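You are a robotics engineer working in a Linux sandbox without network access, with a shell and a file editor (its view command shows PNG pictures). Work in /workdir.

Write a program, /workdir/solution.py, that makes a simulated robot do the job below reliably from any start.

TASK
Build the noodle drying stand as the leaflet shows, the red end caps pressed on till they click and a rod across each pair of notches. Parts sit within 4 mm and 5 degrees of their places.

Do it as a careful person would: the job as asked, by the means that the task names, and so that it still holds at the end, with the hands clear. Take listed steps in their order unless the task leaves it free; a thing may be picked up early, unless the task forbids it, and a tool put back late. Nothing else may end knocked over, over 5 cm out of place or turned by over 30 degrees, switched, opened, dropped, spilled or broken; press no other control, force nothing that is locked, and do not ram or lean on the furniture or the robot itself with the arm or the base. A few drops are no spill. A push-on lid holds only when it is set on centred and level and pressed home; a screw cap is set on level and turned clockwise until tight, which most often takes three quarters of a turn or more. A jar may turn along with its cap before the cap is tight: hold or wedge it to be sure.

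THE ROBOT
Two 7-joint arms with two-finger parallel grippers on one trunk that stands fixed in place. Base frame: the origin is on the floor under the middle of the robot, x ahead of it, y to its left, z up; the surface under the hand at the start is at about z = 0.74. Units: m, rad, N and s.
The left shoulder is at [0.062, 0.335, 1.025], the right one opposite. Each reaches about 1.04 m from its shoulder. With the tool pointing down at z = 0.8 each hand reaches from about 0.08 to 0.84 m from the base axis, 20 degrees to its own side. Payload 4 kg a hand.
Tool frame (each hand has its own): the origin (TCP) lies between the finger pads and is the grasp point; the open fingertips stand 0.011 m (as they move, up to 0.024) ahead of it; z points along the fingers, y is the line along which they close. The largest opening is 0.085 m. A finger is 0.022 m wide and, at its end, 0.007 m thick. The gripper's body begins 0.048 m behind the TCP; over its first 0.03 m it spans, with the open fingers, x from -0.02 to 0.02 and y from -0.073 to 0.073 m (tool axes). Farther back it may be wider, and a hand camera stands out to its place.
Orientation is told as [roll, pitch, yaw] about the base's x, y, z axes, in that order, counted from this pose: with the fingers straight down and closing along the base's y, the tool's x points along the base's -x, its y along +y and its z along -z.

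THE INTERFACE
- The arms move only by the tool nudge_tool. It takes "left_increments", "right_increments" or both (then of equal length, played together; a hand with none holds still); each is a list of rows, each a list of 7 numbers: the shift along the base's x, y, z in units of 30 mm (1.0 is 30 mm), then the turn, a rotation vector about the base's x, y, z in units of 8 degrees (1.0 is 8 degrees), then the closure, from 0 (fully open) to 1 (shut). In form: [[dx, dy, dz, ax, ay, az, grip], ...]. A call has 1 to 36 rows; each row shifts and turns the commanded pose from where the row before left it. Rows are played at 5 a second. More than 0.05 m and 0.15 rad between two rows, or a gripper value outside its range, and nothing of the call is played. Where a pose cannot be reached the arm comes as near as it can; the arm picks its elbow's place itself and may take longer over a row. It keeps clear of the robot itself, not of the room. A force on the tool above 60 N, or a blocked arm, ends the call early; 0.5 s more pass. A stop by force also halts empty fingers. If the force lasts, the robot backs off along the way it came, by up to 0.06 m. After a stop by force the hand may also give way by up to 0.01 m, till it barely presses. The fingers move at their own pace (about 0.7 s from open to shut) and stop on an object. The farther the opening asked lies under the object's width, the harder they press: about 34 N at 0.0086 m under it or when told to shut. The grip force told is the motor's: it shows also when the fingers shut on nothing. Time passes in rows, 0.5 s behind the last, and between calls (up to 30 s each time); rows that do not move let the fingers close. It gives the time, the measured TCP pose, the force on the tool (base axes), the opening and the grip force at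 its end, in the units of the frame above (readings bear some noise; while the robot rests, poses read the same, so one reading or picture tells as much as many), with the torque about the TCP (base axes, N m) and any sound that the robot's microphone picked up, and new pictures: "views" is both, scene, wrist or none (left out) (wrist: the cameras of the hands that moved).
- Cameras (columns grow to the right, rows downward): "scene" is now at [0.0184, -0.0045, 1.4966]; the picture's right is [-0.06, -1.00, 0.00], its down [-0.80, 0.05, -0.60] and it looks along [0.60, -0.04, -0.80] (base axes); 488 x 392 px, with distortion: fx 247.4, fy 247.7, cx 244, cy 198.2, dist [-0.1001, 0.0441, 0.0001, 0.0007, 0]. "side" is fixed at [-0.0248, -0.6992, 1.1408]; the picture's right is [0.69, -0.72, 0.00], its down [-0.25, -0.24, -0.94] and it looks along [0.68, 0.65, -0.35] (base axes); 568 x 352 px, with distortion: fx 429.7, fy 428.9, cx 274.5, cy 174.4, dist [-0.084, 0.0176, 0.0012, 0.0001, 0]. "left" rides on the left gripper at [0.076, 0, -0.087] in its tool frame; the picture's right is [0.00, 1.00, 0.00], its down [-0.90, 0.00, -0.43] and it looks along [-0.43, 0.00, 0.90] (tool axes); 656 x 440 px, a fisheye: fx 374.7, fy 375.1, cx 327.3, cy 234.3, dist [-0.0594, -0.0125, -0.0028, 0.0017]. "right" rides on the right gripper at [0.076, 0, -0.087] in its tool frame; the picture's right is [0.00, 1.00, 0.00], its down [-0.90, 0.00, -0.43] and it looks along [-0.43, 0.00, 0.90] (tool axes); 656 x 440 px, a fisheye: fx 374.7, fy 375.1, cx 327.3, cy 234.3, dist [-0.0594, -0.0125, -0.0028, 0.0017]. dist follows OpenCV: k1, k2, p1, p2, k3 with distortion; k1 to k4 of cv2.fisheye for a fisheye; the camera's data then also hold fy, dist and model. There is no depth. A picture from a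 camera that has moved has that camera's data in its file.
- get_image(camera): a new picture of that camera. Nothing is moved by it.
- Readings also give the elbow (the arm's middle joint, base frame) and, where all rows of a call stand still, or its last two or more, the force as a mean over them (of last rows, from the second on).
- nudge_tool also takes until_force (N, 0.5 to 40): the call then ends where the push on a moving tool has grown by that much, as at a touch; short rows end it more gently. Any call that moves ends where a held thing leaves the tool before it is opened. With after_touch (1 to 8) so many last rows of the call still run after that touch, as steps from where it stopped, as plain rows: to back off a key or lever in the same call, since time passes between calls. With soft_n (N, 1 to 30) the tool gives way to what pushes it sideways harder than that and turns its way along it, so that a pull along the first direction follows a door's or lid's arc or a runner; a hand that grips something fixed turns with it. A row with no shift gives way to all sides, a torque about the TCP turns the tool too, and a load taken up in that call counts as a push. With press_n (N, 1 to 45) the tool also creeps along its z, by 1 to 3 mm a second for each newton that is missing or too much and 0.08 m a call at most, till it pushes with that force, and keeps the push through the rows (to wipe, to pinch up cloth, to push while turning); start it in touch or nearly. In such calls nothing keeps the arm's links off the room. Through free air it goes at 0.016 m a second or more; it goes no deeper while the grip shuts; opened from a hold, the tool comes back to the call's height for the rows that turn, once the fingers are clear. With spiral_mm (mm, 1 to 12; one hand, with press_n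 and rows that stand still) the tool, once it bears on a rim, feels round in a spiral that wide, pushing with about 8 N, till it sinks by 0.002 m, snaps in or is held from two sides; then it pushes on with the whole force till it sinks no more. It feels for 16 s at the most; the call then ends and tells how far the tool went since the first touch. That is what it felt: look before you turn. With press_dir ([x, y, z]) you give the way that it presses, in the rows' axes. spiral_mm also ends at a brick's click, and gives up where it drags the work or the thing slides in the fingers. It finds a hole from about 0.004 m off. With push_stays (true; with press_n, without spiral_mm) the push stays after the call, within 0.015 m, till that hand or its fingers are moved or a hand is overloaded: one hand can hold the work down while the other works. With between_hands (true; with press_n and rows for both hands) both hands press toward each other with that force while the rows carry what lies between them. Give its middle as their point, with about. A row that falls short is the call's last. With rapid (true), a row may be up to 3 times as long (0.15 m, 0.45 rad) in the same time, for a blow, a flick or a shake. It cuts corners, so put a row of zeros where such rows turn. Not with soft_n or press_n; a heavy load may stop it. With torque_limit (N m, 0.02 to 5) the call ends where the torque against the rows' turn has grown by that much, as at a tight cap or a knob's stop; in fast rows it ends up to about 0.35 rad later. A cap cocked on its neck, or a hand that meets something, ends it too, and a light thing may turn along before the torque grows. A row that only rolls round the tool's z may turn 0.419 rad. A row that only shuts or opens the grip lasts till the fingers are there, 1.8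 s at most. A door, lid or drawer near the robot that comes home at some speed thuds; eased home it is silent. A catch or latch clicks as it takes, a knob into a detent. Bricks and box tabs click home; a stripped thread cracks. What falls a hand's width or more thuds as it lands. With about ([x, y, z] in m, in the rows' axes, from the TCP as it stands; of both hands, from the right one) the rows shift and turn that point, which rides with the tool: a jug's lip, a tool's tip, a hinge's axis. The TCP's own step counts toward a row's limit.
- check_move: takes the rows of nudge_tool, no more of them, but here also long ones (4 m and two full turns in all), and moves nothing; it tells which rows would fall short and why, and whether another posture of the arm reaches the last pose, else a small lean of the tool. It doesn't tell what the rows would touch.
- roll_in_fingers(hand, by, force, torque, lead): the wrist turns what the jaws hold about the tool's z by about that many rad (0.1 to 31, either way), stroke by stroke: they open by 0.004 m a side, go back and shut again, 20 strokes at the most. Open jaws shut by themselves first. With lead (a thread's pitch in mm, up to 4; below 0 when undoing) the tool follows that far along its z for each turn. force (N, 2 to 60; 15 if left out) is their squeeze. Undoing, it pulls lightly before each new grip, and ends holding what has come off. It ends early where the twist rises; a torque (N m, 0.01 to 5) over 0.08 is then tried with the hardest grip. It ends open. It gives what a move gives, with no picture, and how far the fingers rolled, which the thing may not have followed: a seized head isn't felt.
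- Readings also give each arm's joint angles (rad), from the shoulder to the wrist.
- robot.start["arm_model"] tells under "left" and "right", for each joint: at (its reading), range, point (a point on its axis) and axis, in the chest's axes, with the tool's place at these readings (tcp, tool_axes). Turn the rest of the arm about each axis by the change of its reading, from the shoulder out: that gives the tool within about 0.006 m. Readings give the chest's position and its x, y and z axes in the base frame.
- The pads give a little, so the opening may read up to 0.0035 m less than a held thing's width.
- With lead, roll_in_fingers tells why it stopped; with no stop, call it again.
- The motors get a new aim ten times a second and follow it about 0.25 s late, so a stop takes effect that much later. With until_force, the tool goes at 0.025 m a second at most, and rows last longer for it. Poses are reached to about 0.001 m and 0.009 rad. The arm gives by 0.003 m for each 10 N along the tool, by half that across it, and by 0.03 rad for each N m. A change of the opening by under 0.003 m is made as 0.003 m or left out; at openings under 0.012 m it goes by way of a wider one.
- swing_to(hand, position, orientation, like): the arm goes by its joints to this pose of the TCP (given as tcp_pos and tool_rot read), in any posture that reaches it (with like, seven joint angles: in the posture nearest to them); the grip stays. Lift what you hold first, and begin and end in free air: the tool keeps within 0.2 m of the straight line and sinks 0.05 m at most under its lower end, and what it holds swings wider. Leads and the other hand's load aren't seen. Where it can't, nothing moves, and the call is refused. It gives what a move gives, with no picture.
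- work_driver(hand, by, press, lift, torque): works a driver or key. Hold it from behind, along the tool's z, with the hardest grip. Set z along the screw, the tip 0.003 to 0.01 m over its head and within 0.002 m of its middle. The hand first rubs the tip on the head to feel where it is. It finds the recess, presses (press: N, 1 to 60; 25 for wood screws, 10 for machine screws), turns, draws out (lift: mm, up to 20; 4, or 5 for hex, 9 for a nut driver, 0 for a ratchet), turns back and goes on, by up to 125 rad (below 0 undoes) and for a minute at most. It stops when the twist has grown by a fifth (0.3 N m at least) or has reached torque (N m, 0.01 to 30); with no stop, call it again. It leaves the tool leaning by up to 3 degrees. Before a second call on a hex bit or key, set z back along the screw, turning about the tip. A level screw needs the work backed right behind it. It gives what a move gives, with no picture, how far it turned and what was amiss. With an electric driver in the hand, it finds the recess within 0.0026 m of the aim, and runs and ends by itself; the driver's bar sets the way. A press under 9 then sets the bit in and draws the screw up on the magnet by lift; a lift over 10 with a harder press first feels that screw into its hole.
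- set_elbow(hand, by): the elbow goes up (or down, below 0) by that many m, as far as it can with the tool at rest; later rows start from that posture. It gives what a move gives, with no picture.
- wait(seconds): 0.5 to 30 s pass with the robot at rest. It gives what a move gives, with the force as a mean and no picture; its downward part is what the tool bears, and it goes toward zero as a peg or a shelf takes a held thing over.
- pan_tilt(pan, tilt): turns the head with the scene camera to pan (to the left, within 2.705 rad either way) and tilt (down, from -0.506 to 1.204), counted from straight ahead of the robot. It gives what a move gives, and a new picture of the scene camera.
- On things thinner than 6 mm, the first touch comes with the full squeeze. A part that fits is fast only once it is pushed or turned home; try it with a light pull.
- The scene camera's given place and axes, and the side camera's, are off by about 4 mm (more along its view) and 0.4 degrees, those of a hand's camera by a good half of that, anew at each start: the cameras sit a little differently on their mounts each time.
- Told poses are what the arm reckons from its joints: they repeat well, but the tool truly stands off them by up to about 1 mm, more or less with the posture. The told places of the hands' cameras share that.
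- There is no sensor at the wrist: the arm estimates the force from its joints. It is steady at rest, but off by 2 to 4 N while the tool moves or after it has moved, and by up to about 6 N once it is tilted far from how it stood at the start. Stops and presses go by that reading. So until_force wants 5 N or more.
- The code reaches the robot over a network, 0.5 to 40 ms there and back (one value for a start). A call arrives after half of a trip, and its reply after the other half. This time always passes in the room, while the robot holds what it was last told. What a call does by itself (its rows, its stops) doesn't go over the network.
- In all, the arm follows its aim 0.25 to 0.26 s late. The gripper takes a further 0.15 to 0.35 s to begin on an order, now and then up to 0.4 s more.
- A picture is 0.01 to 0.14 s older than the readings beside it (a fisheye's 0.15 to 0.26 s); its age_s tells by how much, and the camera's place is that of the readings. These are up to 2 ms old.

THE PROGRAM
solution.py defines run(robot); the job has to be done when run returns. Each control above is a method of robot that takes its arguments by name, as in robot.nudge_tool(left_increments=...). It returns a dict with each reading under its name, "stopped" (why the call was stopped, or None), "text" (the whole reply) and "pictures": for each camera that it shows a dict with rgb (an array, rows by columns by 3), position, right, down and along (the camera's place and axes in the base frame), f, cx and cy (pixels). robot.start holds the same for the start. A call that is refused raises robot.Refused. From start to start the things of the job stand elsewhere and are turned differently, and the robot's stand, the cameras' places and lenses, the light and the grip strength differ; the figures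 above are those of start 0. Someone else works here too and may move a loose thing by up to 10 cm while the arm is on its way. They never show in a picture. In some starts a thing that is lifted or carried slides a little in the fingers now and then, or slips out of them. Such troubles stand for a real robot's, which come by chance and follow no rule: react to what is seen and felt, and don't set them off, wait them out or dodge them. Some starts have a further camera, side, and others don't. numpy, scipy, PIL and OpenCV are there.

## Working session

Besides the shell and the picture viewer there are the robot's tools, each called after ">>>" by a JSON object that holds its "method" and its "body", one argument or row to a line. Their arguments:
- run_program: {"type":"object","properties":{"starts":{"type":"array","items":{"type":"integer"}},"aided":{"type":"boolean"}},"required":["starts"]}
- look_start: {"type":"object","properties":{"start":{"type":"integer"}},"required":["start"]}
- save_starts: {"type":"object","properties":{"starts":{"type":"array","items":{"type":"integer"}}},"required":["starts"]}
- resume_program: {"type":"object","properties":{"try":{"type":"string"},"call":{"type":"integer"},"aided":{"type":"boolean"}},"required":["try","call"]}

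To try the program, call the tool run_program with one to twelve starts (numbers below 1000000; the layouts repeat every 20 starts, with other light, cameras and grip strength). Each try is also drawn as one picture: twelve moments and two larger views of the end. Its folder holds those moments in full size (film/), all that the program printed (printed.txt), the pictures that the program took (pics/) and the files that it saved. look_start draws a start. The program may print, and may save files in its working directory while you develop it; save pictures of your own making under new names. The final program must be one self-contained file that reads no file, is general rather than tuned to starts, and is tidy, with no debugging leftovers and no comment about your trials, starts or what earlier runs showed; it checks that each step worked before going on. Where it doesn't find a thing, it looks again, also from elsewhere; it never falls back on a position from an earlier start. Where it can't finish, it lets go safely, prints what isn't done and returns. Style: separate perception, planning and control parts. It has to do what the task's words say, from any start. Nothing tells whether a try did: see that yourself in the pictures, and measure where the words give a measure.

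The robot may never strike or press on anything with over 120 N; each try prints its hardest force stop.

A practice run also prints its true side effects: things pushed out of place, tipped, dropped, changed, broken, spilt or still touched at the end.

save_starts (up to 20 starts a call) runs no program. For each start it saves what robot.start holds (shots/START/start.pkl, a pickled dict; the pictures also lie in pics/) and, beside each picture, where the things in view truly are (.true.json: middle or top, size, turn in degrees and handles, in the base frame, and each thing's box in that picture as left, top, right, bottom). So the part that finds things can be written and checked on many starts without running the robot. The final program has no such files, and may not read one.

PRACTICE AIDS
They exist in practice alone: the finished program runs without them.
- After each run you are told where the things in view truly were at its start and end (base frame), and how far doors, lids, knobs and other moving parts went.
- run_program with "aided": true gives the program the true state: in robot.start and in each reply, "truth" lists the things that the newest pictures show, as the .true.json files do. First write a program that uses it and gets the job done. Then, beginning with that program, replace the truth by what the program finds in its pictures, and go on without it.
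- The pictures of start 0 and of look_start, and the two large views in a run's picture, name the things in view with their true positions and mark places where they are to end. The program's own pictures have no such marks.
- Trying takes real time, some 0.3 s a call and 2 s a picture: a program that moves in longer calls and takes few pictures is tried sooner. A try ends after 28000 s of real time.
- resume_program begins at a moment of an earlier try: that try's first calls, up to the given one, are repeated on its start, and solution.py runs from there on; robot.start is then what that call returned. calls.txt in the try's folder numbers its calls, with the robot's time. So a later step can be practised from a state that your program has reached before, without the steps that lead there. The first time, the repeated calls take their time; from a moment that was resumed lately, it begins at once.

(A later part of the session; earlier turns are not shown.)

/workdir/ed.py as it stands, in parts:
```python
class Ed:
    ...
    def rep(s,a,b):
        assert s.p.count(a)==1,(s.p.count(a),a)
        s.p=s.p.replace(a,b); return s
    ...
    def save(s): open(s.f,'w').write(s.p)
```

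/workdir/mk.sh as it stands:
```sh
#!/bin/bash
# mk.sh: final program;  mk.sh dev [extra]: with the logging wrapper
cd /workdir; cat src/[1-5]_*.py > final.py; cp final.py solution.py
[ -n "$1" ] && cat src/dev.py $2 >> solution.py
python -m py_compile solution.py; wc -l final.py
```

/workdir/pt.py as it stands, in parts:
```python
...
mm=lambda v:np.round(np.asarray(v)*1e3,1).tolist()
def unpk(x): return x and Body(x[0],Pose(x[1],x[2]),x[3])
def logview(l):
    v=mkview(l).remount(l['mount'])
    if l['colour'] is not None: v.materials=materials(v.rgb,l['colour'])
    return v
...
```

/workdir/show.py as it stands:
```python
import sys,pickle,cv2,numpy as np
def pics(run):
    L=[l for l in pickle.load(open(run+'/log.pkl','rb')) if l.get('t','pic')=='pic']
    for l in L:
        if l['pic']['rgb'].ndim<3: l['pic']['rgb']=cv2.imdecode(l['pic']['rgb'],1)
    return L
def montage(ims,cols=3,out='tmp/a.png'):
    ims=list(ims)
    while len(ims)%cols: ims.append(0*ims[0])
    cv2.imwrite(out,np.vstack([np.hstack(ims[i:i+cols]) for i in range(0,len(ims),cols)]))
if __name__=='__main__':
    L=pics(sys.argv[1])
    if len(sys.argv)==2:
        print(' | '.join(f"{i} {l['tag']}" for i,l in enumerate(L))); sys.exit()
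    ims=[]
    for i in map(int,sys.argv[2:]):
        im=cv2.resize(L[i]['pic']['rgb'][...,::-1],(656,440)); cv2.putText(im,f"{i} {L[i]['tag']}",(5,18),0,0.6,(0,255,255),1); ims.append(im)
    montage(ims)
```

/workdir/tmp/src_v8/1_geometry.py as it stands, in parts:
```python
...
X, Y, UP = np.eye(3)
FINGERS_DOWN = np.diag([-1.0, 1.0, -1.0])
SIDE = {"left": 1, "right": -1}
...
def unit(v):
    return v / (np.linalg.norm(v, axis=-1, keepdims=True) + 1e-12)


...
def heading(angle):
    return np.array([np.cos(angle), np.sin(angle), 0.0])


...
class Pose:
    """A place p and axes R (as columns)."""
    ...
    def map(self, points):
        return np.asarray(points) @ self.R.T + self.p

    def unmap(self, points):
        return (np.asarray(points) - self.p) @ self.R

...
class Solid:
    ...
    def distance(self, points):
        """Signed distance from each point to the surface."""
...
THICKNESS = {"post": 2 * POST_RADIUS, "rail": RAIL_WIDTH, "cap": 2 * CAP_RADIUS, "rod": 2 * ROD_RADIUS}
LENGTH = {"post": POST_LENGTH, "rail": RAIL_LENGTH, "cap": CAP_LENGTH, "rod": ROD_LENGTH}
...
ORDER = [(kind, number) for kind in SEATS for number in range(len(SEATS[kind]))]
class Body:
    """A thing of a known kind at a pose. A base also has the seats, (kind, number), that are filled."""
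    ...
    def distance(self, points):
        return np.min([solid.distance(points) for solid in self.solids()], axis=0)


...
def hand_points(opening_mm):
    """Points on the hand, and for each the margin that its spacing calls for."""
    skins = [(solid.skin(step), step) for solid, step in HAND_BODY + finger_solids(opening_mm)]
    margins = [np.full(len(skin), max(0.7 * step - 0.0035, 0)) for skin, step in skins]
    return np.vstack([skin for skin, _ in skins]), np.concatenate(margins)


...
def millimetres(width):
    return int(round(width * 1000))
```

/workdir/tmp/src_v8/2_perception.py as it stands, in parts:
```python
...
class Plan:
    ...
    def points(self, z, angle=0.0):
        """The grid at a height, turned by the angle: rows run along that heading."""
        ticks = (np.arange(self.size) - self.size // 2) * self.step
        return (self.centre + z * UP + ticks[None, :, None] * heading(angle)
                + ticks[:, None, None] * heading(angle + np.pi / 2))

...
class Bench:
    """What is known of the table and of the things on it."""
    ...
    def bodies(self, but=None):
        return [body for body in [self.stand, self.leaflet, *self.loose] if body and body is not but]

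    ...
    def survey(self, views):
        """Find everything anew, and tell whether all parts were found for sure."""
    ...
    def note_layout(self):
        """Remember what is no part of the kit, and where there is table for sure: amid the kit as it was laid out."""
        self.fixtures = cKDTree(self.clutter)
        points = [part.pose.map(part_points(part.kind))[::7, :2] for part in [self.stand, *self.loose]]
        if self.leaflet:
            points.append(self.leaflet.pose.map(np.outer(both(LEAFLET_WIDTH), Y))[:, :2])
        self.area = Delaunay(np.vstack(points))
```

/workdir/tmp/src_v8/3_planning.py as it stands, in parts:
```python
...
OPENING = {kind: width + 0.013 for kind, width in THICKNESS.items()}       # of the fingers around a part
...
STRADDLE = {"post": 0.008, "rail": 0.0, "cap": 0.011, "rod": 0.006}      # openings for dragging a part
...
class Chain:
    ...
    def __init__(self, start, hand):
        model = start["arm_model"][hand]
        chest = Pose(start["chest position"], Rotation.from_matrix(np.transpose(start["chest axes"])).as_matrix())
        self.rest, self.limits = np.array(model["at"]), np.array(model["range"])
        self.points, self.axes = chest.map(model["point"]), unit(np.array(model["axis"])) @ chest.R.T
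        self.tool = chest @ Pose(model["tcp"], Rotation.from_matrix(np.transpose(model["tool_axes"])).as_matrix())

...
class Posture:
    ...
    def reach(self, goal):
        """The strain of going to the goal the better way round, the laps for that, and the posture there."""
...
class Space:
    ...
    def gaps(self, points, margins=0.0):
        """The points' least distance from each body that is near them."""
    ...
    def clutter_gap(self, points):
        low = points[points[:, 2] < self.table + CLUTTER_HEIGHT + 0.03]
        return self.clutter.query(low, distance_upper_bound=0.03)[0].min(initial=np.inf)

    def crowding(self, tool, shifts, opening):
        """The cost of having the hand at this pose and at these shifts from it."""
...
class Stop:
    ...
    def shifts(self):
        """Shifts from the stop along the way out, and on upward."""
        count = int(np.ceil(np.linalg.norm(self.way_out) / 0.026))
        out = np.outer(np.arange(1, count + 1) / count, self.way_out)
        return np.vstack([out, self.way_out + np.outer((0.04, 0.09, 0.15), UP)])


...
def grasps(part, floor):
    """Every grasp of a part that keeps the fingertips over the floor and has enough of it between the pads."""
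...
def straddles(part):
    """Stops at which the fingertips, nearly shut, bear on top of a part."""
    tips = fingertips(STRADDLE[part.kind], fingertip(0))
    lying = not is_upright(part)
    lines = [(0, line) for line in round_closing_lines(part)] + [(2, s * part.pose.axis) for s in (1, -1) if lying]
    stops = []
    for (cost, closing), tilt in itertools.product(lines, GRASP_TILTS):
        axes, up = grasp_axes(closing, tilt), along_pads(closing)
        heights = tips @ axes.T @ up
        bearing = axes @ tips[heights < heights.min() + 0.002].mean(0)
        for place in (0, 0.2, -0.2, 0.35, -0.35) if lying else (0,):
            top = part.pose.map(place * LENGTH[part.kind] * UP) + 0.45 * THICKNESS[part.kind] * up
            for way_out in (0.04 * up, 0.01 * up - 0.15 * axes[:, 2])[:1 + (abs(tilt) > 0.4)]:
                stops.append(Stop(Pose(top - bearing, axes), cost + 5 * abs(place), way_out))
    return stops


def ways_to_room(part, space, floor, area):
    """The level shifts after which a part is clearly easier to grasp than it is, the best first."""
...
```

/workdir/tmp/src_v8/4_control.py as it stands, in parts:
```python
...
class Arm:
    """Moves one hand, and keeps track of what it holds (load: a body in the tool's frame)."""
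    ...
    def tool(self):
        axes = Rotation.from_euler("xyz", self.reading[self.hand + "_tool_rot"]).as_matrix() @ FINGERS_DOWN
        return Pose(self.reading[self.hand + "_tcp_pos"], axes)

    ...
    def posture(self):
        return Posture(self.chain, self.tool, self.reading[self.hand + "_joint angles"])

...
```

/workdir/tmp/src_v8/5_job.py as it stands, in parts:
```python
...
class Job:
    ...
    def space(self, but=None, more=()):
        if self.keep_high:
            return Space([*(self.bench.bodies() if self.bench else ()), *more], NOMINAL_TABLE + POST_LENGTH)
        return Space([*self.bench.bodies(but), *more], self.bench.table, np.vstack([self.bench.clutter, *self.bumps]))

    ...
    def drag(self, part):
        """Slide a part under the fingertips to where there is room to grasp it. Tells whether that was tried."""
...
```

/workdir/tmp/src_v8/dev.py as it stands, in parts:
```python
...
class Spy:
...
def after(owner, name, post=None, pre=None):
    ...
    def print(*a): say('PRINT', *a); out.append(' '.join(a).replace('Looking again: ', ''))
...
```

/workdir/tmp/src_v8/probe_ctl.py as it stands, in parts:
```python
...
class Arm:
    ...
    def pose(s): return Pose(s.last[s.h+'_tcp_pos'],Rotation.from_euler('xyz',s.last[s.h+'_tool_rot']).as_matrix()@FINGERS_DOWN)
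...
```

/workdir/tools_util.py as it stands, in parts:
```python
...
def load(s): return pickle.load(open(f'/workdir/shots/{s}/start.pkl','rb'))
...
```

View /workdir/tmp/a.png

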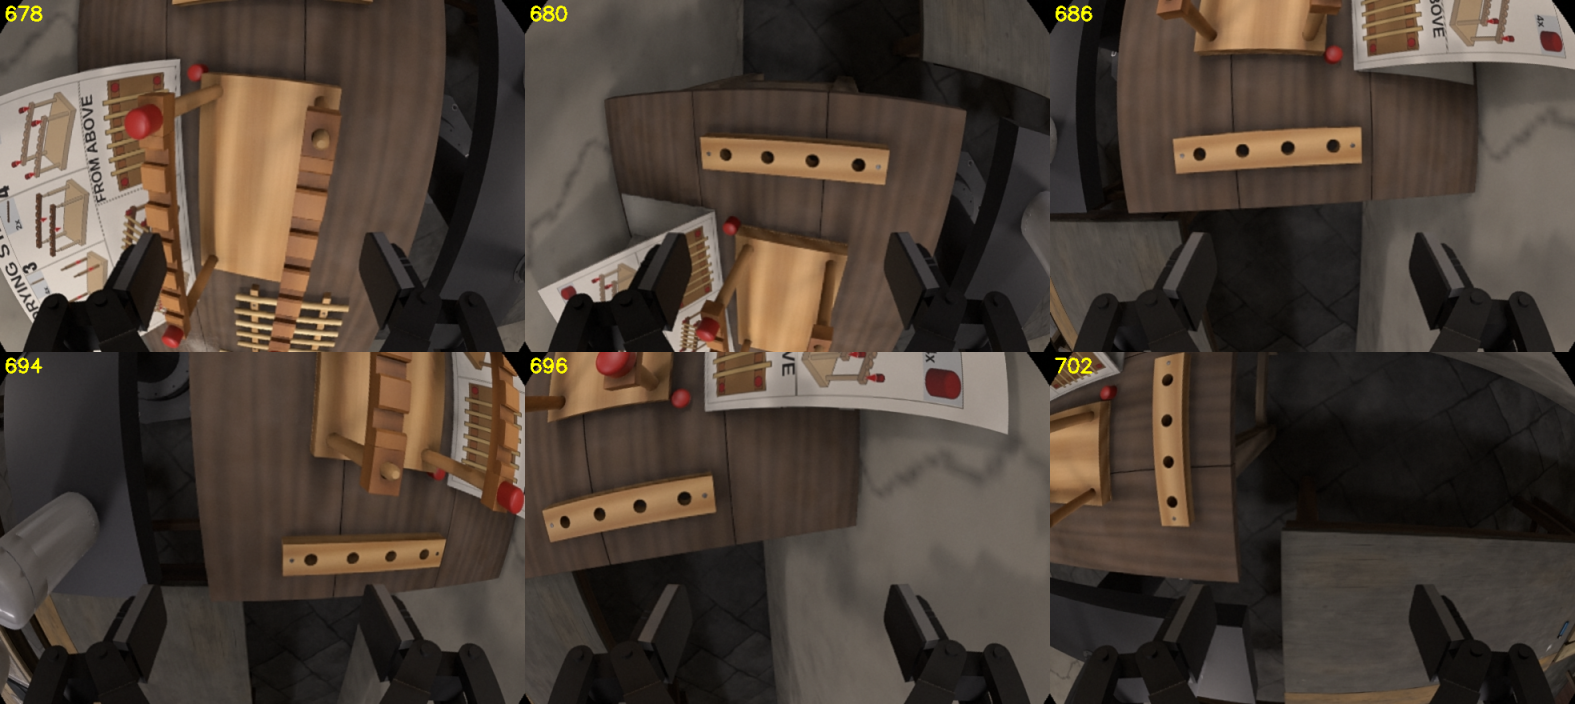

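```bash
cd /workdir && ls -d runs/03[34]_start612 shots/12; cat > t25.py <<'E'
from pt import *
import pickle,pt
R=glob.glob('runs/03[34]_start612')[0]; L=pics(R)
class Rb: start=pickle.load(open('shots/12/start.pkl','rb'))
job=Job(Rb()); B=[unpk(b) for b in [l for l in L if l['tag']=='pick post'][0]['bodies']]
b=job.bench=Bench(B[0].pose); b.leaflet=B[1]
ref={h:[l for l in L if l['cam']==h and l['colour'] is not None][0] for h in SIDE}
V=[logview({**l,'mount':ref[l['cam']]['mount'],'colour':ref[l['cam']]['colour']}) for l in L[5:10]+L[15:20]]
b.survey(V); b.note_layout(); job.keep_high=False
b.stand=Body('base',b.stand.pose,ORDER[:9])
for arm in job.arms:
    l=[l for l in L if l['cam']==arm.hand][-1]; r=dict(arm.reading); arm.reading=r
    r[arm.hand+'_tcp_pos']=l['pose'][0]; r[arm.hand+'_tool_rot']=Rotation.from_matrix(l['pose'][1]@FINGERS_DOWN).as_euler('xyz'); r[arm.hand+'_joint angles']=l['q']
rods=[p for p in b.loose if p.kind=='rod']
def scene(p,R=np.eye(3)):
    cap=Body('cap',Pose((*p,b.table+.011),R)); b.loose=rods+[cap]; return cap
if __name__=='__main__':
    cap=scene((.564,-.271)); sp=job.space(cap)
    print('in base',mm(b.stand.pose.unmap(cap.pose.p)),'in leaflet',mm(b.leaflet.pose.unmap(cap.pose.p)))
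    G=list(grasps(cap,b.table)); c=[sp.crowding(s.tool,s.shifts(),OPENING['cap']) for s in G]
    print('grasps',len(G),sum(np.isfinite(c)))
    for w in (.035,.031,.028):
        P,M=hand_points(millimetres(w))
        g=sorted(((min(sp.gaps(s.tool.map(P)+sh,M).min() for sh in [0*UP,*s.shifts()]),i) for i,s in enumerate(G) if s.tool.map(P)[:,2].min()>b.table+.001),reverse=True)[:3]
        print(w,[(mm(x),np.round(G[i].tool.axis,2).tolist(),np.round(G[i].tool.R[:,1],2).tolist()) for x,i in g])
    S=straddles(cap); c=[sp.crowding(s.tool,s.shifts(),STRADDLE['cap']) for s in S]
    print('straddles',len(S),[(round(x,1),np.round(s.tool.axis,2).tolist(),round(job.arms[1].posture.reach(s.tool)[0],1)) for x,s in zip(c,S) if x<np.inf][:14])
    W=ways_to_room(cap,sp,b.table,b.area); print('ways',[mm(w[:2]) for w in W[:8]],len(W))
    for w in W[:8]: print([round(sp.crowding(s.tool,[w/2,w,*w+s.shifts()],STRADDLE['cap']),1) for x,s in zip(c,S) if x<np.inf][:14])
E
python t25.py
```

```text
runs/033_start612
shots/12
in base [92.6, -142.4, -4.0] in leaflet [-29.5, -191.9, 10.3]
grasps 360 0
0.035 [(-3.2, [-0.45, 0.77, -0.45], [0.87, 0.5, -0.0]), (-3.2, [-0.45, 0.77, -0.45], [0.87, 0.5, -0.0]), (-3.4, [-0.36, 0.62, -0.7], [0.87, 0.5, -0.0])]
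0.031 [(-2.7, [-0.45, 0.77, -0.45], [0.87, 0.5, -0.0]), (-3.1, [-0.45, 0.77, -0.45], [0.87, 0.5, -0.0]), (-3.5, [-0.36, 0.62, -0.7], [0.87, 0.5, -0.0])]
0.028 [(-2.9, [-0.45, 0.77, -0.45], [0.87, 0.5, -0.0]), (-3.0, [-0.45, 0.77, -0.45], [0.87, 0.5, -0.0]), (-3.5, [-0.36, 0.62, -0.7], [0.87, 0.5, -0.0])]
straddles 180 []
ways [[-27.5, -47.6], [27.5, -47.6], [-95.3, -55.0], [14.2, -53.1], [-15.0, -26.0], [-21.2, -21.2], [-14.2, -53.1], [-7.8, -29.0]] 23
[]
[]
[]
[]
[]
[]
[]
[]
```

```bash
cd /workdir && cat > t26.py <<'E'
from t25 import *
cap=scene((.564,-.271)); sp=job.space(cap)
pieces=[p for x in b.bodies(cap) for p in x.pieces()]
pt.round_closing_lines=lambda part:[unit(np.cross(part.pose.axis,heading(s))) for s in np.arange(48)*np.pi/24]
for w in (.011,0.0):
    STRADDLE['cap']=w; S=straddles(cap); P,M=hand_points(millimetres(w)); out=[]
    for s in S:
        Q=np.vstack([s.tool.map(P)+sh for sh in [0*UP,*s.shifts()]]); m=np.tile(M,len(Q)//len(M))
        if Q[:,2].min()>b.table+.001: out.append((sp.gaps(Q,m).min(),s,Q,m))
    for g,s,Q,m in sorted(out,key=lambda o:-o[0])[:5]:
        print(w,mm(g),np.round(s.tool.axis,2),np.round(s.tool.R[:,0],2),np.round(s.way_out,2),[(p.kind,mm(x)) for p in pieces if (x:=(p.distance(Q)-m).min())<.005],mm(sp.clutter_gap(Q)),round(job.arms[1].posture.reach(s.tool)[0],1))
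G=list(grasps(cap,b.table)); P,M=hand_points(35); out=[]
for s in G:
    Q=np.vstack([s.tool.map(P)+sh for sh in [0*UP,*s.shifts()]]); m=np.tile(M,len(Q)//len(M))
    if Q[:,2].min()>b.table+.001: out.append((sp.gaps(Q,m).min(),s,Q,m))
for g,s,Q,m in sorted(out,key=lambda o:-o[0])[:4]:
    print('G',mm(g),np.round(s.tool.axis,2),np.round(s.tool.R[:,0],2),[(p.kind,mm(x)) for p in pieces if (x:=(p.distance(Q)-m).min())<.005],round(job.arms[1].posture.reach(s.tool)[0],1))
E
python t26.py
```

```text
0.011 0.7 [-0.23  0.86 -0.45] [-0.12  0.44  0.89] [0.   0.   0.04] [('base', 0.7), ('leaflet', 1.5)] 2.2 0.0
0.011 0.7 [-0.23  0.86 -0.45] [-0.12  0.44  0.89] [ 0.03 -0.13  0.08] [('base', 0.7), ('leaflet', 1.5)] 2.2 0.0
0.011 0.2 [ 0.23  0.86 -0.45] [0.12 0.44 0.89] [0.   0.   0.04] [('base', 0.2), ('rail', 3.8)] 1.3 0.7
0.011 0.2 [ 0.23  0.86 -0.45] [0.12 0.44 0.89] [-0.03 -0.13  0.08] [('base', 0.2)] 1.3 0.7
0.011 0.2 [ 0.09  0.71 -0.7 ] [-0.09 -0.69 -0.72] [0.   0.   0.04] [('base', 0.2), ('rail', 3.7)] 8.8 0.2
0.0 4.8 [-0.12  0.88 -0.45] [-0.06  0.45  0.89] [0.   0.   0.04] [('base', 4.6)] 1.5 0.0
0.0 4.8 [-0.12  0.88 -0.45] [-0.06  0.45  0.89] [ 0.02 -0.13  0.08] [('base', 4.6)] 1.5 0.0
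0.0 4.7 [ 0.    0.89 -0.45] [0.   0.45 0.89] [0.   0.   0.04] [('base', 3.1)] 2.0 0.1
0.0 4.7 [ 0.    0.89 -0.45] [0.   0.45 0.89] [-0.   -0.13  0.08] [('base', 3.1)] 2.0 0.1
0.0 4.5 [-0.23  0.86 -0.45] [-0.12  0.44  0.89] [0.   0.   0.04] [('base', 4.5)] 2.2 0.0
G -1.8 [-0.23  0.86 -0.45] [-0.12  0.44  0.89] [('base', -0.4), ('leaflet', -1.8)] 0.0
G -2.4 [-0.23  0.86 -0.45] [-0.12  0.44  0.89] [('base', -0.4), ('rail', 4.6), ('leaflet', -2.4)] 0.0
G -2.7 [-0.34  0.82 -0.45] [-0.17  0.42  0.89] [('base', 2.0), ('leaflet', -2.7)] 0.0
G -2.9 [-0.12  0.88 -0.45] [-0.06  0.45  0.89] [('base', -2.9), ('rail', 1.7), ('leaflet', -2.9)] 0.0
```

```bash
cd /workdir && cat > t27.py <<'E'
from t25 import *
from multiprocessing import Pool
class Found(Exception): pass
def stop_here(*a,**k): raise Found
Arm.grip=stop_here
if len(sys.argv)>1: STRADDLE['cap']=float(sys.argv[1])
spots=[(x,s*y) for s in (-1,) for x,y in [(.0926,.1424),(.092,.11),(.092,.06),(.092,0),(.105,.13),(.105,.16),(.088,.151),(.06,.154),(.03,.154),(0,.154),(-.06,.154),(-.088,.151),(-.092,.12),(-.092,.06),(-.092,0),(.06,.16),(0,.16),(-.1,0)]]
def one(xy):
    cap=scene(b.stand.pose.map((*xy,0))[:2])
    try: job.drag(cap); return '-'
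    except Found: return 'D'
with Pool(6) as p: print(' '.join(p.map(one,spots)))
E
export OMP_NUM_THREADS=1; timeout 200 python t27.py; python - <<'E'
from ed import Ed
Ed('src/3_planning.py').rep('''        for place in (0, 0.2, -0.2, 0.35, -0.35) if lying else (0,):
            top = part.pose.map(place * LENGTH[part.kind] * UP) + 0.45 * THICKNESS[part.kind] * up
''','''        span = LENGTH[part.kind] * part.pose.axis if lying else THICKNESS[part.kind] * closing
        for place in (0, 0.2, -0.2, 0.35, -0.35):
            top = part.pose.p + place * span + 0.45 * THICKNESS[part.kind] * up
''').save()
E
timeout 180 python t27.py; timeout 180 python t27.py 0
```

```text
- - - - - D D D D D D D D D D D D D
D - - - D D D D D D D D D D D D D D
D - - - D D D D D D D D D D D D D D
```

```bash
cd /workdir && grep -n "wait\|swing" runs/038_start812/calls.txt; n=$(grep wait runs/038_start812/calls.txt | tail -1 | cut -d' ' -f1); sed -n "$n,$((n+5))p" runs/038_start812/calls.txt; cat > src/x_resume.py <<'E'
_run2 = run
def run(robot):
    s = pickle.load(open('/workdir/shots/812/start.pkl', 'rb')) if 0 else ARM
    for k in s: robot.start.setdefault(k, s[k])
    after(Job, '__init__', lambda r, dt, s, robot: setattr(s, 'clicked', {('cap', i) for i in range(4)}))
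    _run2(robot)
E
```

```text
104:104 186.6 s wait
288:288 508.3 s wait
402:402 754.8 s wait
402 754.8 s wait
403 756.3 s nudge_tool
404 758.2 s nudge_tool
405 758.3 s get_image
406 760.4 s nudge_tool
407 760.4 s get_image
```

>>> {"method": "save_starts", "body": {
  "starts": [812]
}}

```text
shots/812: start.pkl, pics/000_scene.true.json, pics/000_right.true.json, pics/000_left.true.json, pics/000_side.true.json
```

```bash
cd /workdir && python - <<'E'
import pickle,json,numpy as np
s=pickle.load(open('shots/812/start.pkl','rb'))
a={k:s[k] for k in ('arm_model','chest position','chest axes')}
t=open('src/x_resume.py').read().replace("pickle.load(open('/workdir/shots/812/start.pkl', 'rb')) if 0 else ARM","ARM")
open('src/x_resume.py','w').write('ARM = '+json.dumps(a,default=lambda x:np.asarray(x).tolist())+'\n'+t)
E
./mk.sh dev src/x_resume.py
```

```text
2337 final.py
```

>>> {"method": "resume_program", "body": {
  "try": "038_start812",
  "call": 402,
  "aided": true
}}

```text
start 812: the program crashed; ended at 755 s after 0 calls; force stops 0; side effects: none; picture: runs/040_start812/film.png
truly, at the start (base frame, m): wooden base middle [0.483, -0.122, 0.755], turned -95.0 degrees; post middle [0.558, -0.387, 0.831], turned -90.0 degrees; post middle [0.503, -0.387, 0.831], turned -90.0 degrees; post middle [0.448, -0.387, 0.831], turned -90.0 degrees; post middle [0.393, -0.387, 0.831], turned -90.0 degrees; notched rail middle [0.33, -0.089, 0.75], turned -92.0 degrees; notched rail middle [0.285, -0.054, 0.75], turned 90.0 degrees; noodle rod middle [0.429, 0.082, 0.758], turned -90.0 degrees; noodle rod middle [0.433, 0.12, 0.758], turned -90.0 degrees; noodle rod middle [0.433, 0.156, 0.758], turned -90.0 degrees; noodle rod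 middle [0.433, 0.19, 0.758], turned -90.0 degrees; noodle rod middle [0.433, 0.228, 0.758], turned -90.0 degrees; noodle rod middle [0.484, 0.315, 0.746], turned -100.0 degrees; red end cap middle [0.636, -0.364, 0.751], turned -41.0 degrees; red end cap middle [0.545, -0.315, 0.751], turned -102.0 degrees; red end cap middle [0.462, -0.305, 0.751], turned -105.0 degrees
truly, at the end (base frame, m): wooden base middle [0.483, -0.122, 0.755], turned -95.0 degrees; post middle [0.533, -0.249, 0.836], turned 109.0 degrees; post middle [0.552, -0.005, 0.836], turned -94.0 degrees; post middle [0.433, 0.004, 0.836], turned -95.0 degrees; post middle [0.413, -0.239, 0.836], turned -93.0 degrees; notched rail middle [0.423, -0.118, 0.905], turned -94.0 degrees; notched rail middle [0.543, -0.128, 0.905], turned 86.0 degrees; noodle rod middle [0.429, 0.082, 0.758], turned -90.0 degrees; noodle rod middle [0.433, 0.12, 0.758], turned -90.0 degrees; noodle rod middle [0.433, 0.156, 0.758], turned -90.0 degrees; noodle rod middle [0.433, 0.19, 0.758], turned -90.0 degrees; noodle rod middle [0.433, 0.228, 0.758], turned -90.0 degrees; noodle rod middle [0.484, 0.315, 0.746], turned -100.0 degrees; red end cap middle [0.433, 0.004, 0.926], turned 15.0 degrees; red end cap middle [0.564, -0.271, 0.751], turned -92.0 degrees; red end cap middle [0.552, -0.006, 0.926], turned -109.0 degrees
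ne 88, in _run_code
  File "solution.py", line 2423, in <module>
    ARM = {"arm_model": {"left": {"at": [0.01344, 0.4016, -0.73775, 1.41407, 0.26791, 1.42716, 2.39337], "range": [[-3.05433, 3.05433], [-2.19911, 2.19911], [-3.05433, 3.05433], [0.03491, 2.53073], [-3.05433, 3.05433], [-2.04204, 2.04204], [-3.05433, 3.05433]], "point": [[0.06, 0.33, -0.1284], [0.0601, 0.3354, 0.0], [0.1424, 0.3406, 0.1936], [0.2206, 0.3349, 0.3889], [0.3677, 0.1897, 0.361], [0.4443, 0.1181, 0.346], [0.4442, 0.1178, 0.1785]], "axis": [[0.0, 0.0, -1.0], [0.0134, 0.9999, 0.0], [0.3909, -0.0052, 0.9204], [0.629, 0.7316, -0.263], [0.7248, -0.6742, -0.1421], [0.681, 0.7323, -0.001], [0.0001, -0.0014, -1.0]], "slides": [false, false, false, false, false, false, false], "tcp": [0.4443, 0.1176, 0.0365], "tool_axes": [[-1.0, 0.0008, -0.0001], [0.0008, 1.0, -0.0014], [0.0001, -0.0014, -1.0]]}, "right": {"at": [-0.80634, 0.60144, -1.49976, 1.54025, 0.59795, 1.55509, 2.45341], "range": [[-3.05433, 3.05433], [-2.19911, 2.19911], [-3.05433, 3.05433], [0.03491, 2.53073], [-3.05433, 3.05433], [-2.04204, 2.04204], [-3.05433, 3.05433]], "point": [[0.06, -0.33, -0.1284], [0.0561, -0.3337, 0.0], [0.1339, -0.424, 0.1735], [0.213, -0.5059, 0.3505], [0.3706, -0.3693, 0.351], [0.4523, -0.3019, 0.3495], [0.4521, -0.3015, 0.182]], "axis": [[0.0, 0.0, 1.0], [0.7218, 0.6921, 0.0], [-0.3916, 0.4084, -0.8246], [-0.518, 0.6428, 0.5643], [-0.7721, -0.6353, 0.0149], [-0.6353, 0.7722, 0.0018], [0.0005, -0.0019, 1.0]], "slides": [false, false, false, false, false, false, false], "tcp": [0.452, -0.3012, 0.04], "tool_axes": [[-1.0, -0.0003, 0.0005], [-0.0003, 1.0, 0.0019], [-0.0005, 0.0019, -1.0]]}}, "chest position": [0.0001, -0.0002, 1.0248], "chest axes": [[1.0, 0.0004, 0.0], [-0.0004, 1.0, 0.0], [0.0, 0.0, 1.0]]}
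                                                                                                                                                                                                                                                                                                                                                                                                                                                                                                                                                                                                                                                               ^^^^^
NameError: name 'false' is not defined. Did you mean: 'False'?
```

```bash
cd /workdir && sed -i 's/false/False/g' src/x_resume.py && ./mk.sh dev src/x_resume.py
```

```text
2337 final.py
```

>>> {"method": "resume_program", "body": {
  "try": "038_start812",
  "call": 402,
  "aided": true
}}

```text
start 812: the program ran to its end; ended at 1736 s after 413 calls; force stops 0; side effects: none; picture: runs/041_start812/film.png
truly, at the start (base frame, m): wooden base middle [0.483, -0.122, 0.755], turned -95.0 degrees; post middle [0.558, -0.387, 0.831], turned -90.0 degrees; post middle [0.503, -0.387, 0.831], turned -90.0 degrees; post middle [0.448, -0.387, 0.831], turned -90.0 degrees; post middle [0.393, -0.387, 0.831], turned -90.0 degrees; notched rail middle [0.33, -0.089, 0.75], turned -92.0 degrees; notched rail middle [0.285, -0.054, 0.75], turned 90.0 degrees; noodle rod middle [0.429, 0.082, 0.758], turned -90.0 degrees; noodle rod middle [0.433, 0.12, 0.758], turned -90.0 degrees; noodle rod middle [0.433, 0.156, 0.758], turned -90.0 degrees; noodle rod middle [0.433, 0.19, 0.758], turned -90.0 degrees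; noodle rod middle [0.433, 0.228, 0.758], turned -90.0 degrees; noodle rod middle [0.484, 0.315, 0.746], turned -100.0 degrees; red end cap middle [0.636, -0.364, 0.751], turned -41.0 degrees; red end cap middle [0.545, -0.315, 0.751], turned -102.0 degrees; red end cap middle [0.462, -0.305, 0.751], turned -105.0 degrees
truly, at the end (base frame, m): wooden base middle [0.483, -0.122, 0.755], turned -95.0 degrees; post middle [0.533, -0.249, 0.836], turned 109.0 degrees; post middle [0.552, -0.005, 0.836], turned -94.0 degrees; post middle [0.433, 0.004, 0.836], turned -95.0 degrees; post middle [0.413, -0.239, 0.836], turned -93.0 degrees; notched rail middle [0.423, -0.118, 0.905], turned -94.0 degrees; notched rail middle [0.543, -0.128, 0.905], turned 86.0 degrees; noodle rod middle [0.429, 0.082, 0.758], turned -90.0 degrees; noodle rod middle [0.433, 0.12, 0.758], turned -90.0 degrees; noodle rod middle [0.433, 0.156, 0.758], turned -90.0 degrees; noodle rod middle [0.433, 0.19, 0.758], turned -90.0 degrees; noodle rod middle [0.433, 0.228, 0.758], turned -90.0 degrees; noodle rod middle [0.484, 0.315, 0.746], turned -100.0 degrees; red end cap middle [0.433, 0.004, 0.926], turned 15.0 degrees; red end cap middle [0.564, -0.271, 0.751], turned -92.0 degrees; red end cap middle [0.552, -0.006, 0.926], turned -109.0 degrees
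the left hand's camera did not make out the base. | no cap was found that can be grasped. | no cap was found that can be grasped. | no cap was found that can be grasped. | no cap was found that can be grasped. | no cap was found that can be grasped. | no cap was found that can be grasped. | no cap was found that can be grasped. | no cap was found that can be grasped. | no cap was found that can be grasped. | Giving up: too many things went wrong. | Not done: cap 4, rod 1, rod 2, rod 3, rod 4, rod 5, rod 6. cpu 230 pics 194
```

```bash
cd /workdir && cp tmp/solution_v8.py solution.py && diff -r tmp/src_v8 src | cut -c1-160; grep -E "CAM|SURVEY|DRAG|PRINT" runs/041_start812/full.txt | head -14 | cut -c1-250
```

```text
diff -r tmp/src_v8/3_planning.py src/3_planning.py
447,448c447,449
<         for place in (0, 0.2, -0.2, 0.35, -0.35) if lying else (0,):
<             top = part.pose.map(place * LENGTH[part.kind] * UP) + 0.45 * THICKNESS[part.kind] * up
---
>         span = LENGTH[part.kind] * part.pose.axis if lying else THICKNESS[part.kind] * closing
>         for place in (0, 0.2, -0.2, 0.35, -0.35):
>             top = part.pose.p + place * span + 0.45 * THICKNESS[part.kind] * up
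Only in src: x_resume.py
 793.4 c23 PRINT Looking again: the left hand's camera did not make out the base.
 823.0 c44 CAM [-0.4, 2.1, -0.4, -0.5, 0.2, 2.7] terr [-1.2, -0.2, -0.1] tilt 0
 855.2 c65 CAM [-1.2, 1.6, -0.5, 3.8, 6.4, -3.5] terr [-1.0, 0.1, 0.0] tilt 0
 855.2 c65 SURVEY 11.2s False [15, 16, 17, 18, 19, 25, 26, 27, 28, 29] filled 5 lacking [0, 0, 0, 0] [('post', [0.533, -0.248, 0.832], 1.0), ('post', [0.551, -0.005, 0.832], 1.0), ('post', [0.432, 0.004, 0.832], 1.0), ('post', [0.493, 0.18, 0.748], 0
 896.3 c80 SURVEY 5.1s True [15, 16, 17, 18, 19, 25, 26, 27, 28, 29, 30, 31, 32, 33, 34, 35, 36] filled 9 lacking [0, 0, 0, 0] [('cap', [0.564, -0.27, 0.751], 1.0)]
 896.3 c80 DRAGGED False
 896.3 c80 DRAGGED False
 896.3 c80 DRAGGED False
 896.3 c80 PRINT Looking again: no cap was found that can be grasped.
 952.1 c101 SURVEY 4.4s False [37, 38, 39, 40, 41, 42, 43, 44, 45, 46] filled 9 lacking [0, 0, 0, 0] [('cap', [0.564, -0.27, 0.751], 1.0)]
 984.0 c115 SURVEY 4.4s True [37, 38, 39, 40, 41, 42, 43, 44, 45, 46, 47, 48, 49, 50, 51, 52, 53] filled 9 lacking [0, 0, 0, 0] [('cap', [0.564, -0.27, 0.751], 1.0)]
 984.0 c115 DRAGGED False
 984.0 c115 DRAGGED False
 984.0 c115 DRAGGED False
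```

```bash
cd /workdir && cat > t28.py <<'E'
from t25 import *
L2=pics('runs/041_start812'); full=b.area
V=[logview(l) for l in L2[37:54]]
b.stand=unpk(L2[53]['bodies'][0]); b.table=L2[53]['table']; b.loose=[]
print(b.survey(V),len(b.stand.filled))
cap=[p for p in b.loose if p.kind=='cap'][0]; sp=job.space(cap)
holds=[s for s in straddles(cap) if sp.crowding(s.tool,s.shifts(),.011)<np.inf]
b.note_layout()
print('holds',len(holds),'ways: resumed area',len(ways_to_room(cap,sp,b.table,b.area)),'full area',len(ways_to_room(cap,sp,b.table,full)))
pts=np.round(full.points[np.unique(full.convex_hull)],3).tolist()
t=open('src/x_resume.py').read()
if 'note_layout' not in t:
    open('src/x_resume.py','a').write("after(Bench, 'note_layout', lambda r, dt, b: setattr(b, 'area', Delaunay(%s)))\n"%pts)
E
python t28.py
```

```text
True 9
holds 14 ways: resumed area 0 full area 19
```

```bash
cd /workdir && ls && cat mk.sh && cat src/x_resume.py && diff -r src tmp/src_v8; diff solution.py tmp/solution_v8.py && echo same
```

```text
__pycache__
c1.py
camlib.py
chk.py
d1.py
d2.py
d3.py
d4.py
d5.py
d6.py
d7.py
e1.py
e2.py
ed.py
ends.py
exp1.py
exp2.py
exp3.py
exp4.py
exp5.py
exp6.py
exp7.py
final.py
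ik_test.py
jl.py
lg.sh
lib0.py
m1.py
m2.py
m3.py
m4.py
mk.sh
p0.py
p2.py
p3.py
p4.py
p5.py
p6.py
par.sh
pics
pt.py
runs
shots
show.py
solution.py
src
start0
t1.py
t10.py
t11.py
t12.py
t13.py
t14.py
t15.py
t16.py
t17.py
t18.py
t19.py
t2.py
t20.py
t21.py
t22.py
t23.py
t24.py
t25.py
t26.py
t27.py
t28.py
t3.py
t4.py
t5.py
t6.py
t7.py
t8.py
t9.py
tmp
tools_util.py
up.py
v1.py
v10.py
v2.py
v3.py
v4.py
v5.py
v6.py
v7.py
v8.py
v9.py
#!/bin/bash
# mk.sh: final program;  mk.sh dev [extra]: with the logging wrapper
cd /workdir; cat src/[1-5]_*.py > final.py; cp final.py solution.py
[ -n "$1" ] && cat src/dev.py $2 >> solution.py
python -m py_compile solution.py; wc -l final.py
ARM = {"arm_model": {"left": {"at": [0.01344, 0.4016, -0.73775, 1.41407, 0.26791, 1.42716, 2.39337], "range": [[-3.05433, 3.05433], [-2.19911, 2.19911], [-3.05433, 3.05433], [0.03491, 2.53073], [-3.05433, 3.05433], [-2.04204, 2.04204], [-3.05433, 3.05433]], "point": [[0.06, 0.33, -0.1284], [0.0601, 0.3354, 0.0], [0.1424, 0.3406, 0.1936], [0.2206, 0.3349, 0.3889], [0.3677, 0.1897, 0.361], [0.4443, 0.1181, 0.346], [0.4442, 0.1178, 0.1785]], "axis": [[0.0, 0.0, -1.0], [0.0134, 0.9999, 0.0], [0.3909, -0.0052, 0.9204], [0.629, 0.7316, -0.263], [0.7248, -0.6742, -0.1421], [0.681, 0.7323, -0.001], [0.0001, -0.0014, -1.0]], "slides": [False, False, False, False, False, False, False], "tcp": [0.4443, 0.1176, 0.0365], "tool_axes": [[-1.0, 0.0008, -0.0001], [0.0008, 1.0, -0.0014], [0.0001, -0.0014, -1.0]]}, "right": {"at": [-0.80634, 0.60144, -1.49976, 1.54025, 0.59795, 1.55509, 2.45341], "range": [[-3.05433, 3.05433], [-2.19911, 2.19911], [-3.05433, 3.05433], [0.03491, 2.53073], [-3.05433, 3.05433], [-2.04204, 2.04204], [-3.05433, 3.05433]], "point": [[0.06, -0.33, -0.1284], [0.0561, -0.3337, 0.0], [0.1339, -0.424, 0.1735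], [0.213, -0.5059, 0.3505], [0.3706, -0.3693, 0.351], [0.4523, -0.3019, 0.3495], [0.4521, -0.3015, 0.182]], "axis": [[0.0, 0.0, 1.0], [0.7218, 0.6921, 0.0], [-0.3916, 0.4084, -0.8246], [-0.518, 0.6428, 0.5643], [-0.7721, -0.6353, 0.0149], [-0.6353, 0.7722, 0.0018], [0.0005, -0.0019, 1.0]], "slides": [False, False, False, False, False, False, False], "tcp": [0.452, -0.3012, 0.04], "tool_axes": [[-1.0, -0.0003, 0.0005], [-0.0003, 1.0, 0.0019], [-0.0005, 0.0019, -1.0]]}}, "chest position": [0.0001, -0.0002, 1.0248], "chest axes": [[1.0, 0.0004, 0.0], [-0.0004, 1.0, 0.0], [0.0, 0.0, 1.0]]}
_run2 = run
def run(robot):
    s = ARM
    for k in s: robot.start.setdefault(k, s[k])
    after(Job, '__init__', lambda r, dt, s, robot: setattr(s, 'clicked', {('cap', i) for i in range(4)}))
    _run2(robot)
after(Bench, 'note_layout', lambda r, dt, b: setattr(b, 'area', Delaunay([[0.275, -0.136], [0.274, -0.081], [0.274, -0.026], [0.274, 0.029], [0.274, 0.085], [0.275, -0.191], [0.577, 0.295], [0.555, 0.309], [0.501, 0.319], [0.446, 0.329], [0.392, 0.339], [0.338, 0.235], [0.558, -0.394], [0.558, -0.394], [0.64, -0.374], [0.644, -0.371], [0.647, -0.36], [0.287, -0.422], [0.284, -0.418], [0.298, -0.425], [0.606, 0.13]])))
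diff -r src/3_planning.py tmp/src_v8/3_planning.py
447,449c447,448
<         span = LENGTH[part.kind] * part.pose.axis if lying else THICKNESS[part.kind] * closing
<         for place in (0, 0.2, -0.2, 0.35, -0.35):
<             top = part.pose.p + place * span + 0.45 * THICKNESS[part.kind] * up
---
>         for place in (0, 0.2, -0.2, 0.35, -0.35) if lying else (0,):
>             top = part.pose.map(place * LENGTH[part.kind] * UP) + 0.45 * THICKNESS[part.kind] * up
Only in src: x_resume.py
same
```

```bash
cd /workdir && sed -n 380,520p src/3_planning.py && ./mk.sh dev src/x_resume.py
```

```text
                return np.inf
            return (self.taker.reach(answer.tool)[0] + self.space.crowding(answer.tool, answer.shifts(), self.opening)
                    + held.crowding(answer.entry, np.outer((0.03, 0.07, 0.12), UP), self.opening))

        offer = easiest(giver, answers, self.space, self.opening, np.inf, onward)[1]
        return offer, answers.get(offer)


def resting_places(part, space, area):
    """(cost, pose) of free places in the area near a part, at which it can be laid down to be grasped anew.

    A cap had best stand. A lying cap or post is grasped best with its top towards the nearer arm.
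    """
    def free(points, gap):
        inside = (area.find_simplex(points[:, :2]) >= 0).all()
        return inside and min(space.gaps(points).min(), space.clutter_gap(points)) > gap

    kind = part.kind
    grid = Plan(part.pose.p, 0.5, 0.025).points(space.table + THICKNESS[kind] / 2).reshape(-1, 3)
    spots = [spot for spot in grid[np.argsort(np.linalg.norm(grid - part.pose.p, axis=1))] if free(spot[None], 0.029)]
    standing, lying = {"cap": (0, 5), "post": (6, 2)}.get(kind, (np.inf, 0))
    ways = [(standing, axes_along(UP, heading(spin))) for spin in SPINS[::3] if standing < np.inf]
    for spin, roll in itertools.product(SPINS[::3], (0,) if kind == "rail" else (0, np.pi)):
        facing = heading(spin) @ heading(np.sign(part.pose.p[1]) * 2.1)
        ways.append((lying - min(lying, 2) * facing, axes_along(heading(spin)) @ turn(roll * UP)))
    goals = []
    for cost, R in ways:
        poses = (Pose((*spot[:2], space.table - (part_points(kind) @ R[2]).min()), R) for spot in spots)
        roomy = (pose for pose in poses if free(pose.map(part_points(kind)), 0.018))
        goals += [(cost + 250 * drop, pose.shifted(drop * UP))
                  for pose in itertools.islice(roomy, 0, 13, 6) for drop in (0, 0.002, 0.004)]
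    return goals


def plan_easing(posture, load, goals, space):
    """How to lay down a load that hangs askew, by swinging it about its lower end till it is level.

    Gives the tool's poses along that arc, or none if there is no room at any of the goals.
    """
    kind, pinch = load.kind, (fingertip(0) - 0.005) * UP
    x, _, z = max(load.pose.map(np.outer(both(LENGTH[kind]), UP)) - pinch, key=lambda end: end[2])
    outward, radius = np.copysign(1, x) * X, np.hypot(x, z)
    level = Body(kind, Pose(pinch + (radius - LENGTH[kind] / 2) * outward, axes_along(X, -UP)))

    def arc(stop, count):
        dips = np.linspace(max(np.arctan2(z, abs(x)), 0.05), 0, count)[:, None]
        return radius * ((1 - np.cos(dips)) * (stop.tool.R @ outward) + np.sin(dips) * UP)

    def onward(stop, *_):
        shifts = [shift * (1, 1, 0) + rise * UP for shift in arc(stop, 8) for rise in (0, 0.06, 0.12)]
        return space.crowding(stop.tool, shifts, OPENING[kind])

    stops = [stop for stop in releases(goals, level) if stop.tool.axis[2] < -0.99]
    _, stop = easiest(posture, stops, space, OPENING[kind], np.inf, onward)
    return [stop.tool.shifted(shift) for shift in arc(stop, 30)] if stop else []


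def straddles(part):
    """Stops at which the fingertips, nearly shut, bear on top of a part."""
    tips = fingertips(STRADDLE[part.kind], fingertip(0))
    lying = not is_upright(part)
    lines = [(0, line) for line in round_closing_lines(part)] + [(2, s * part.pose.axis) for s in (1, -1) if lying]
    stops = []
    for (cost, closing), tilt in itertools.product(lines, GRASP_TILTS):
        axes, up = grasp_axes(closing, tilt), along_pads(closing)
        heights = tips @ axes.T @ up
        bearing = axes @ tips[heights < heights.min() + 0.002].mean(0)
        span = LENGTH[part.kind] * part.pose.axis if lying else THICKNESS[part.kind] * closing
        for place in (0, 0.2, -0.2, 0.35, -0.35):
            top = part.pose.p + place * span + 0.45 * THICKNESS[part.kind] * up
            for way_out in (0.04 * up, 0.01 * up - 0.15 * axes[:, 2])[:1 + (abs(tilt) > 0.4)]:
                stops.append(Stop(Pose(top - bearing, axes), cost + 5 * abs(place), way_out))
    return stops


def ways_to_room(part, space, floor, area):
    """The level shifts after which a part is clearly easier to grasp than it is, the best first."""
    points, opening = part.pose.map(part_points(part.kind)), OPENING[part.kind]
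    stops = sorted(grasps(part, floor), key=lambda stop: stop.cost)

    def awkwardness(shift, bound):
        for stop in itertools.takewhile(lambda stop: stop.cost < bound, stops):
            bound = min(bound, stop.cost + space.crowding(stop.tool.shifted(shift), stop.shifts(), opening))
        return bound

    ways, bound = [], min(awkwardness(0 * UP, 8) - 1, 3)
    for spin, distance in itertools.product(SPINS, (0.03, 0.055, 0.08, 0.11)):
        shift = distance * heading(spin)
        swept = np.vstack([points + t * shift for t in np.linspace(0.1, 1, 10)])
        if (space.gaps(swept).min() > -0.0015 and space.clutter_gap(swept) > 0.5 * min(space.clutter_gap(points), 0.008)
                and (area.find_simplex(points[:, :2] + shift[:2]) >= 0).mean() > 0.6):
            cost = awkwardness(shift, bound)
            if cost < bound:
                ways.append((cost + 10 * distance, shift))
    return [shift for _, shift in sorted(ways, key=lambda way: way[0])]


def viewpoints(target, lean, yaw, distance):
    """Stops from which the hand's camera sees the target, near to a wanted lean and yaw."""
    aim = CAMERA_PLACE + distance * CAMERA_AIM
    stops = []
    for dx, dy, swing in itertools.product(np.linspace(-0.6, 0.6, 9), np.linspace(-0.6, 0.6, 9), (0, 0.5, -0.5)):
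        axes = tool_axes(np.array([lean[0] + dx, lean[1] + dy, 0]), yaw + swing)
        tool = Pose(target - axes @ aim, axes)
        stops.append(Stop(tool.shifted(tool.axis * max(LOWEST_VIEW - tool.p[2], 0) / tool.axis[2]), 0, 0.001 * UP))
        stops[-1].cost = 5 * (dx * dx + dy * dy) + abs(swing)
    return stops
2337 final.py
```

>>> {"method": "resume_program", "body": {
  "try": "038_start812",
  "call": 402,
  "aided": true
}}

```text
start 812: the program ran to its end; ended at 1250 s after 279 calls; force stops 0; side effects: none; picture: runs/042_start812/film.png
truly, at the start (base frame, m): wooden base middle [0.483, -0.122, 0.755], turned -95.0 degrees; post middle [0.558, -0.387, 0.831], turned -90.0 degrees; post middle [0.503, -0.387, 0.831], turned -90.0 degrees; post middle [0.448, -0.387, 0.831], turned -90.0 degrees; post middle [0.393, -0.387, 0.831], turned -90.0 degrees; notched rail middle [0.33, -0.089, 0.75], turned -92.0 degrees; notched rail middle [0.285, -0.054, 0.75], turned 90.0 degrees; noodle rod middle [0.429, 0.082, 0.758], turned -90.0 degrees; noodle rod middle [0.433, 0.12, 0.758], turned -90.0 degrees; noodle rod middle [0.433, 0.156, 0.758], turned -90.0 degrees; noodle rod middle [0.433, 0.19, 0.758], turned -90.0 degrees; noodle rod middle [0.433, 0.228, 0.758], turned -90.0 degrees; noodle rod middle [0.484, 0.315, 0.746], turned -100.0 degrees; red end cap middle [0.636, -0.364, 0.751], turned -41.0 degrees; red end cap middle [0.545, -0.315, 0.751], turned -102.0 degrees; red end cap middle [0.462, -0.305, 0.751], turned -105.0 degrees
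truly, at the end (base frame, m): wooden base middle [0.483, -0.122, 0.755], turned -95.0 degrees; post middle [0.533, -0.249, 0.836], turned 109.0 degrees; post middle [0.552, -0.005, 0.836], turned -94.0 degrees; post middle [0.433, 0.004, 0.836], turned -94.0 degrees; post middle [0.413, -0.239, 0.836], turned -93.0 degrees; notched rail middle [0.423, -0.118, 0.905], turned -94.0 degrees; notched rail middle [0.543, -0.128, 0.905], turned 86.0 degrees; noodle rod middle [0.491, -0.033, 0.913], turned -95.0 degrees; noodle rod middle [0.487, -0.069, 0.913], turned -95.0 degrees; noodle rod middle [0.484, -0.105, 0.913], turned -95.0 degrees; noodle rod middle [0.481, -0.141, 0.913], turned -95.0 degrees; noodle rod middle [0.478, -0.177, 0.913], turned -95.0 degrees; noodle rod middle [0.474, -0.212, 0.913], turned -94.0 degrees; red end cap middle [0.433, 0.004, 0.926], turned 16.0 degrees; red end cap middle [0.413, -0.239, 0.926], turned -96.0 degrees; red end cap middle [0.552, -0.005, 0.926], turned -109.0 degrees
the right hand's camera did not make out the base. | The stand is built. cpu 65 pics 97
```

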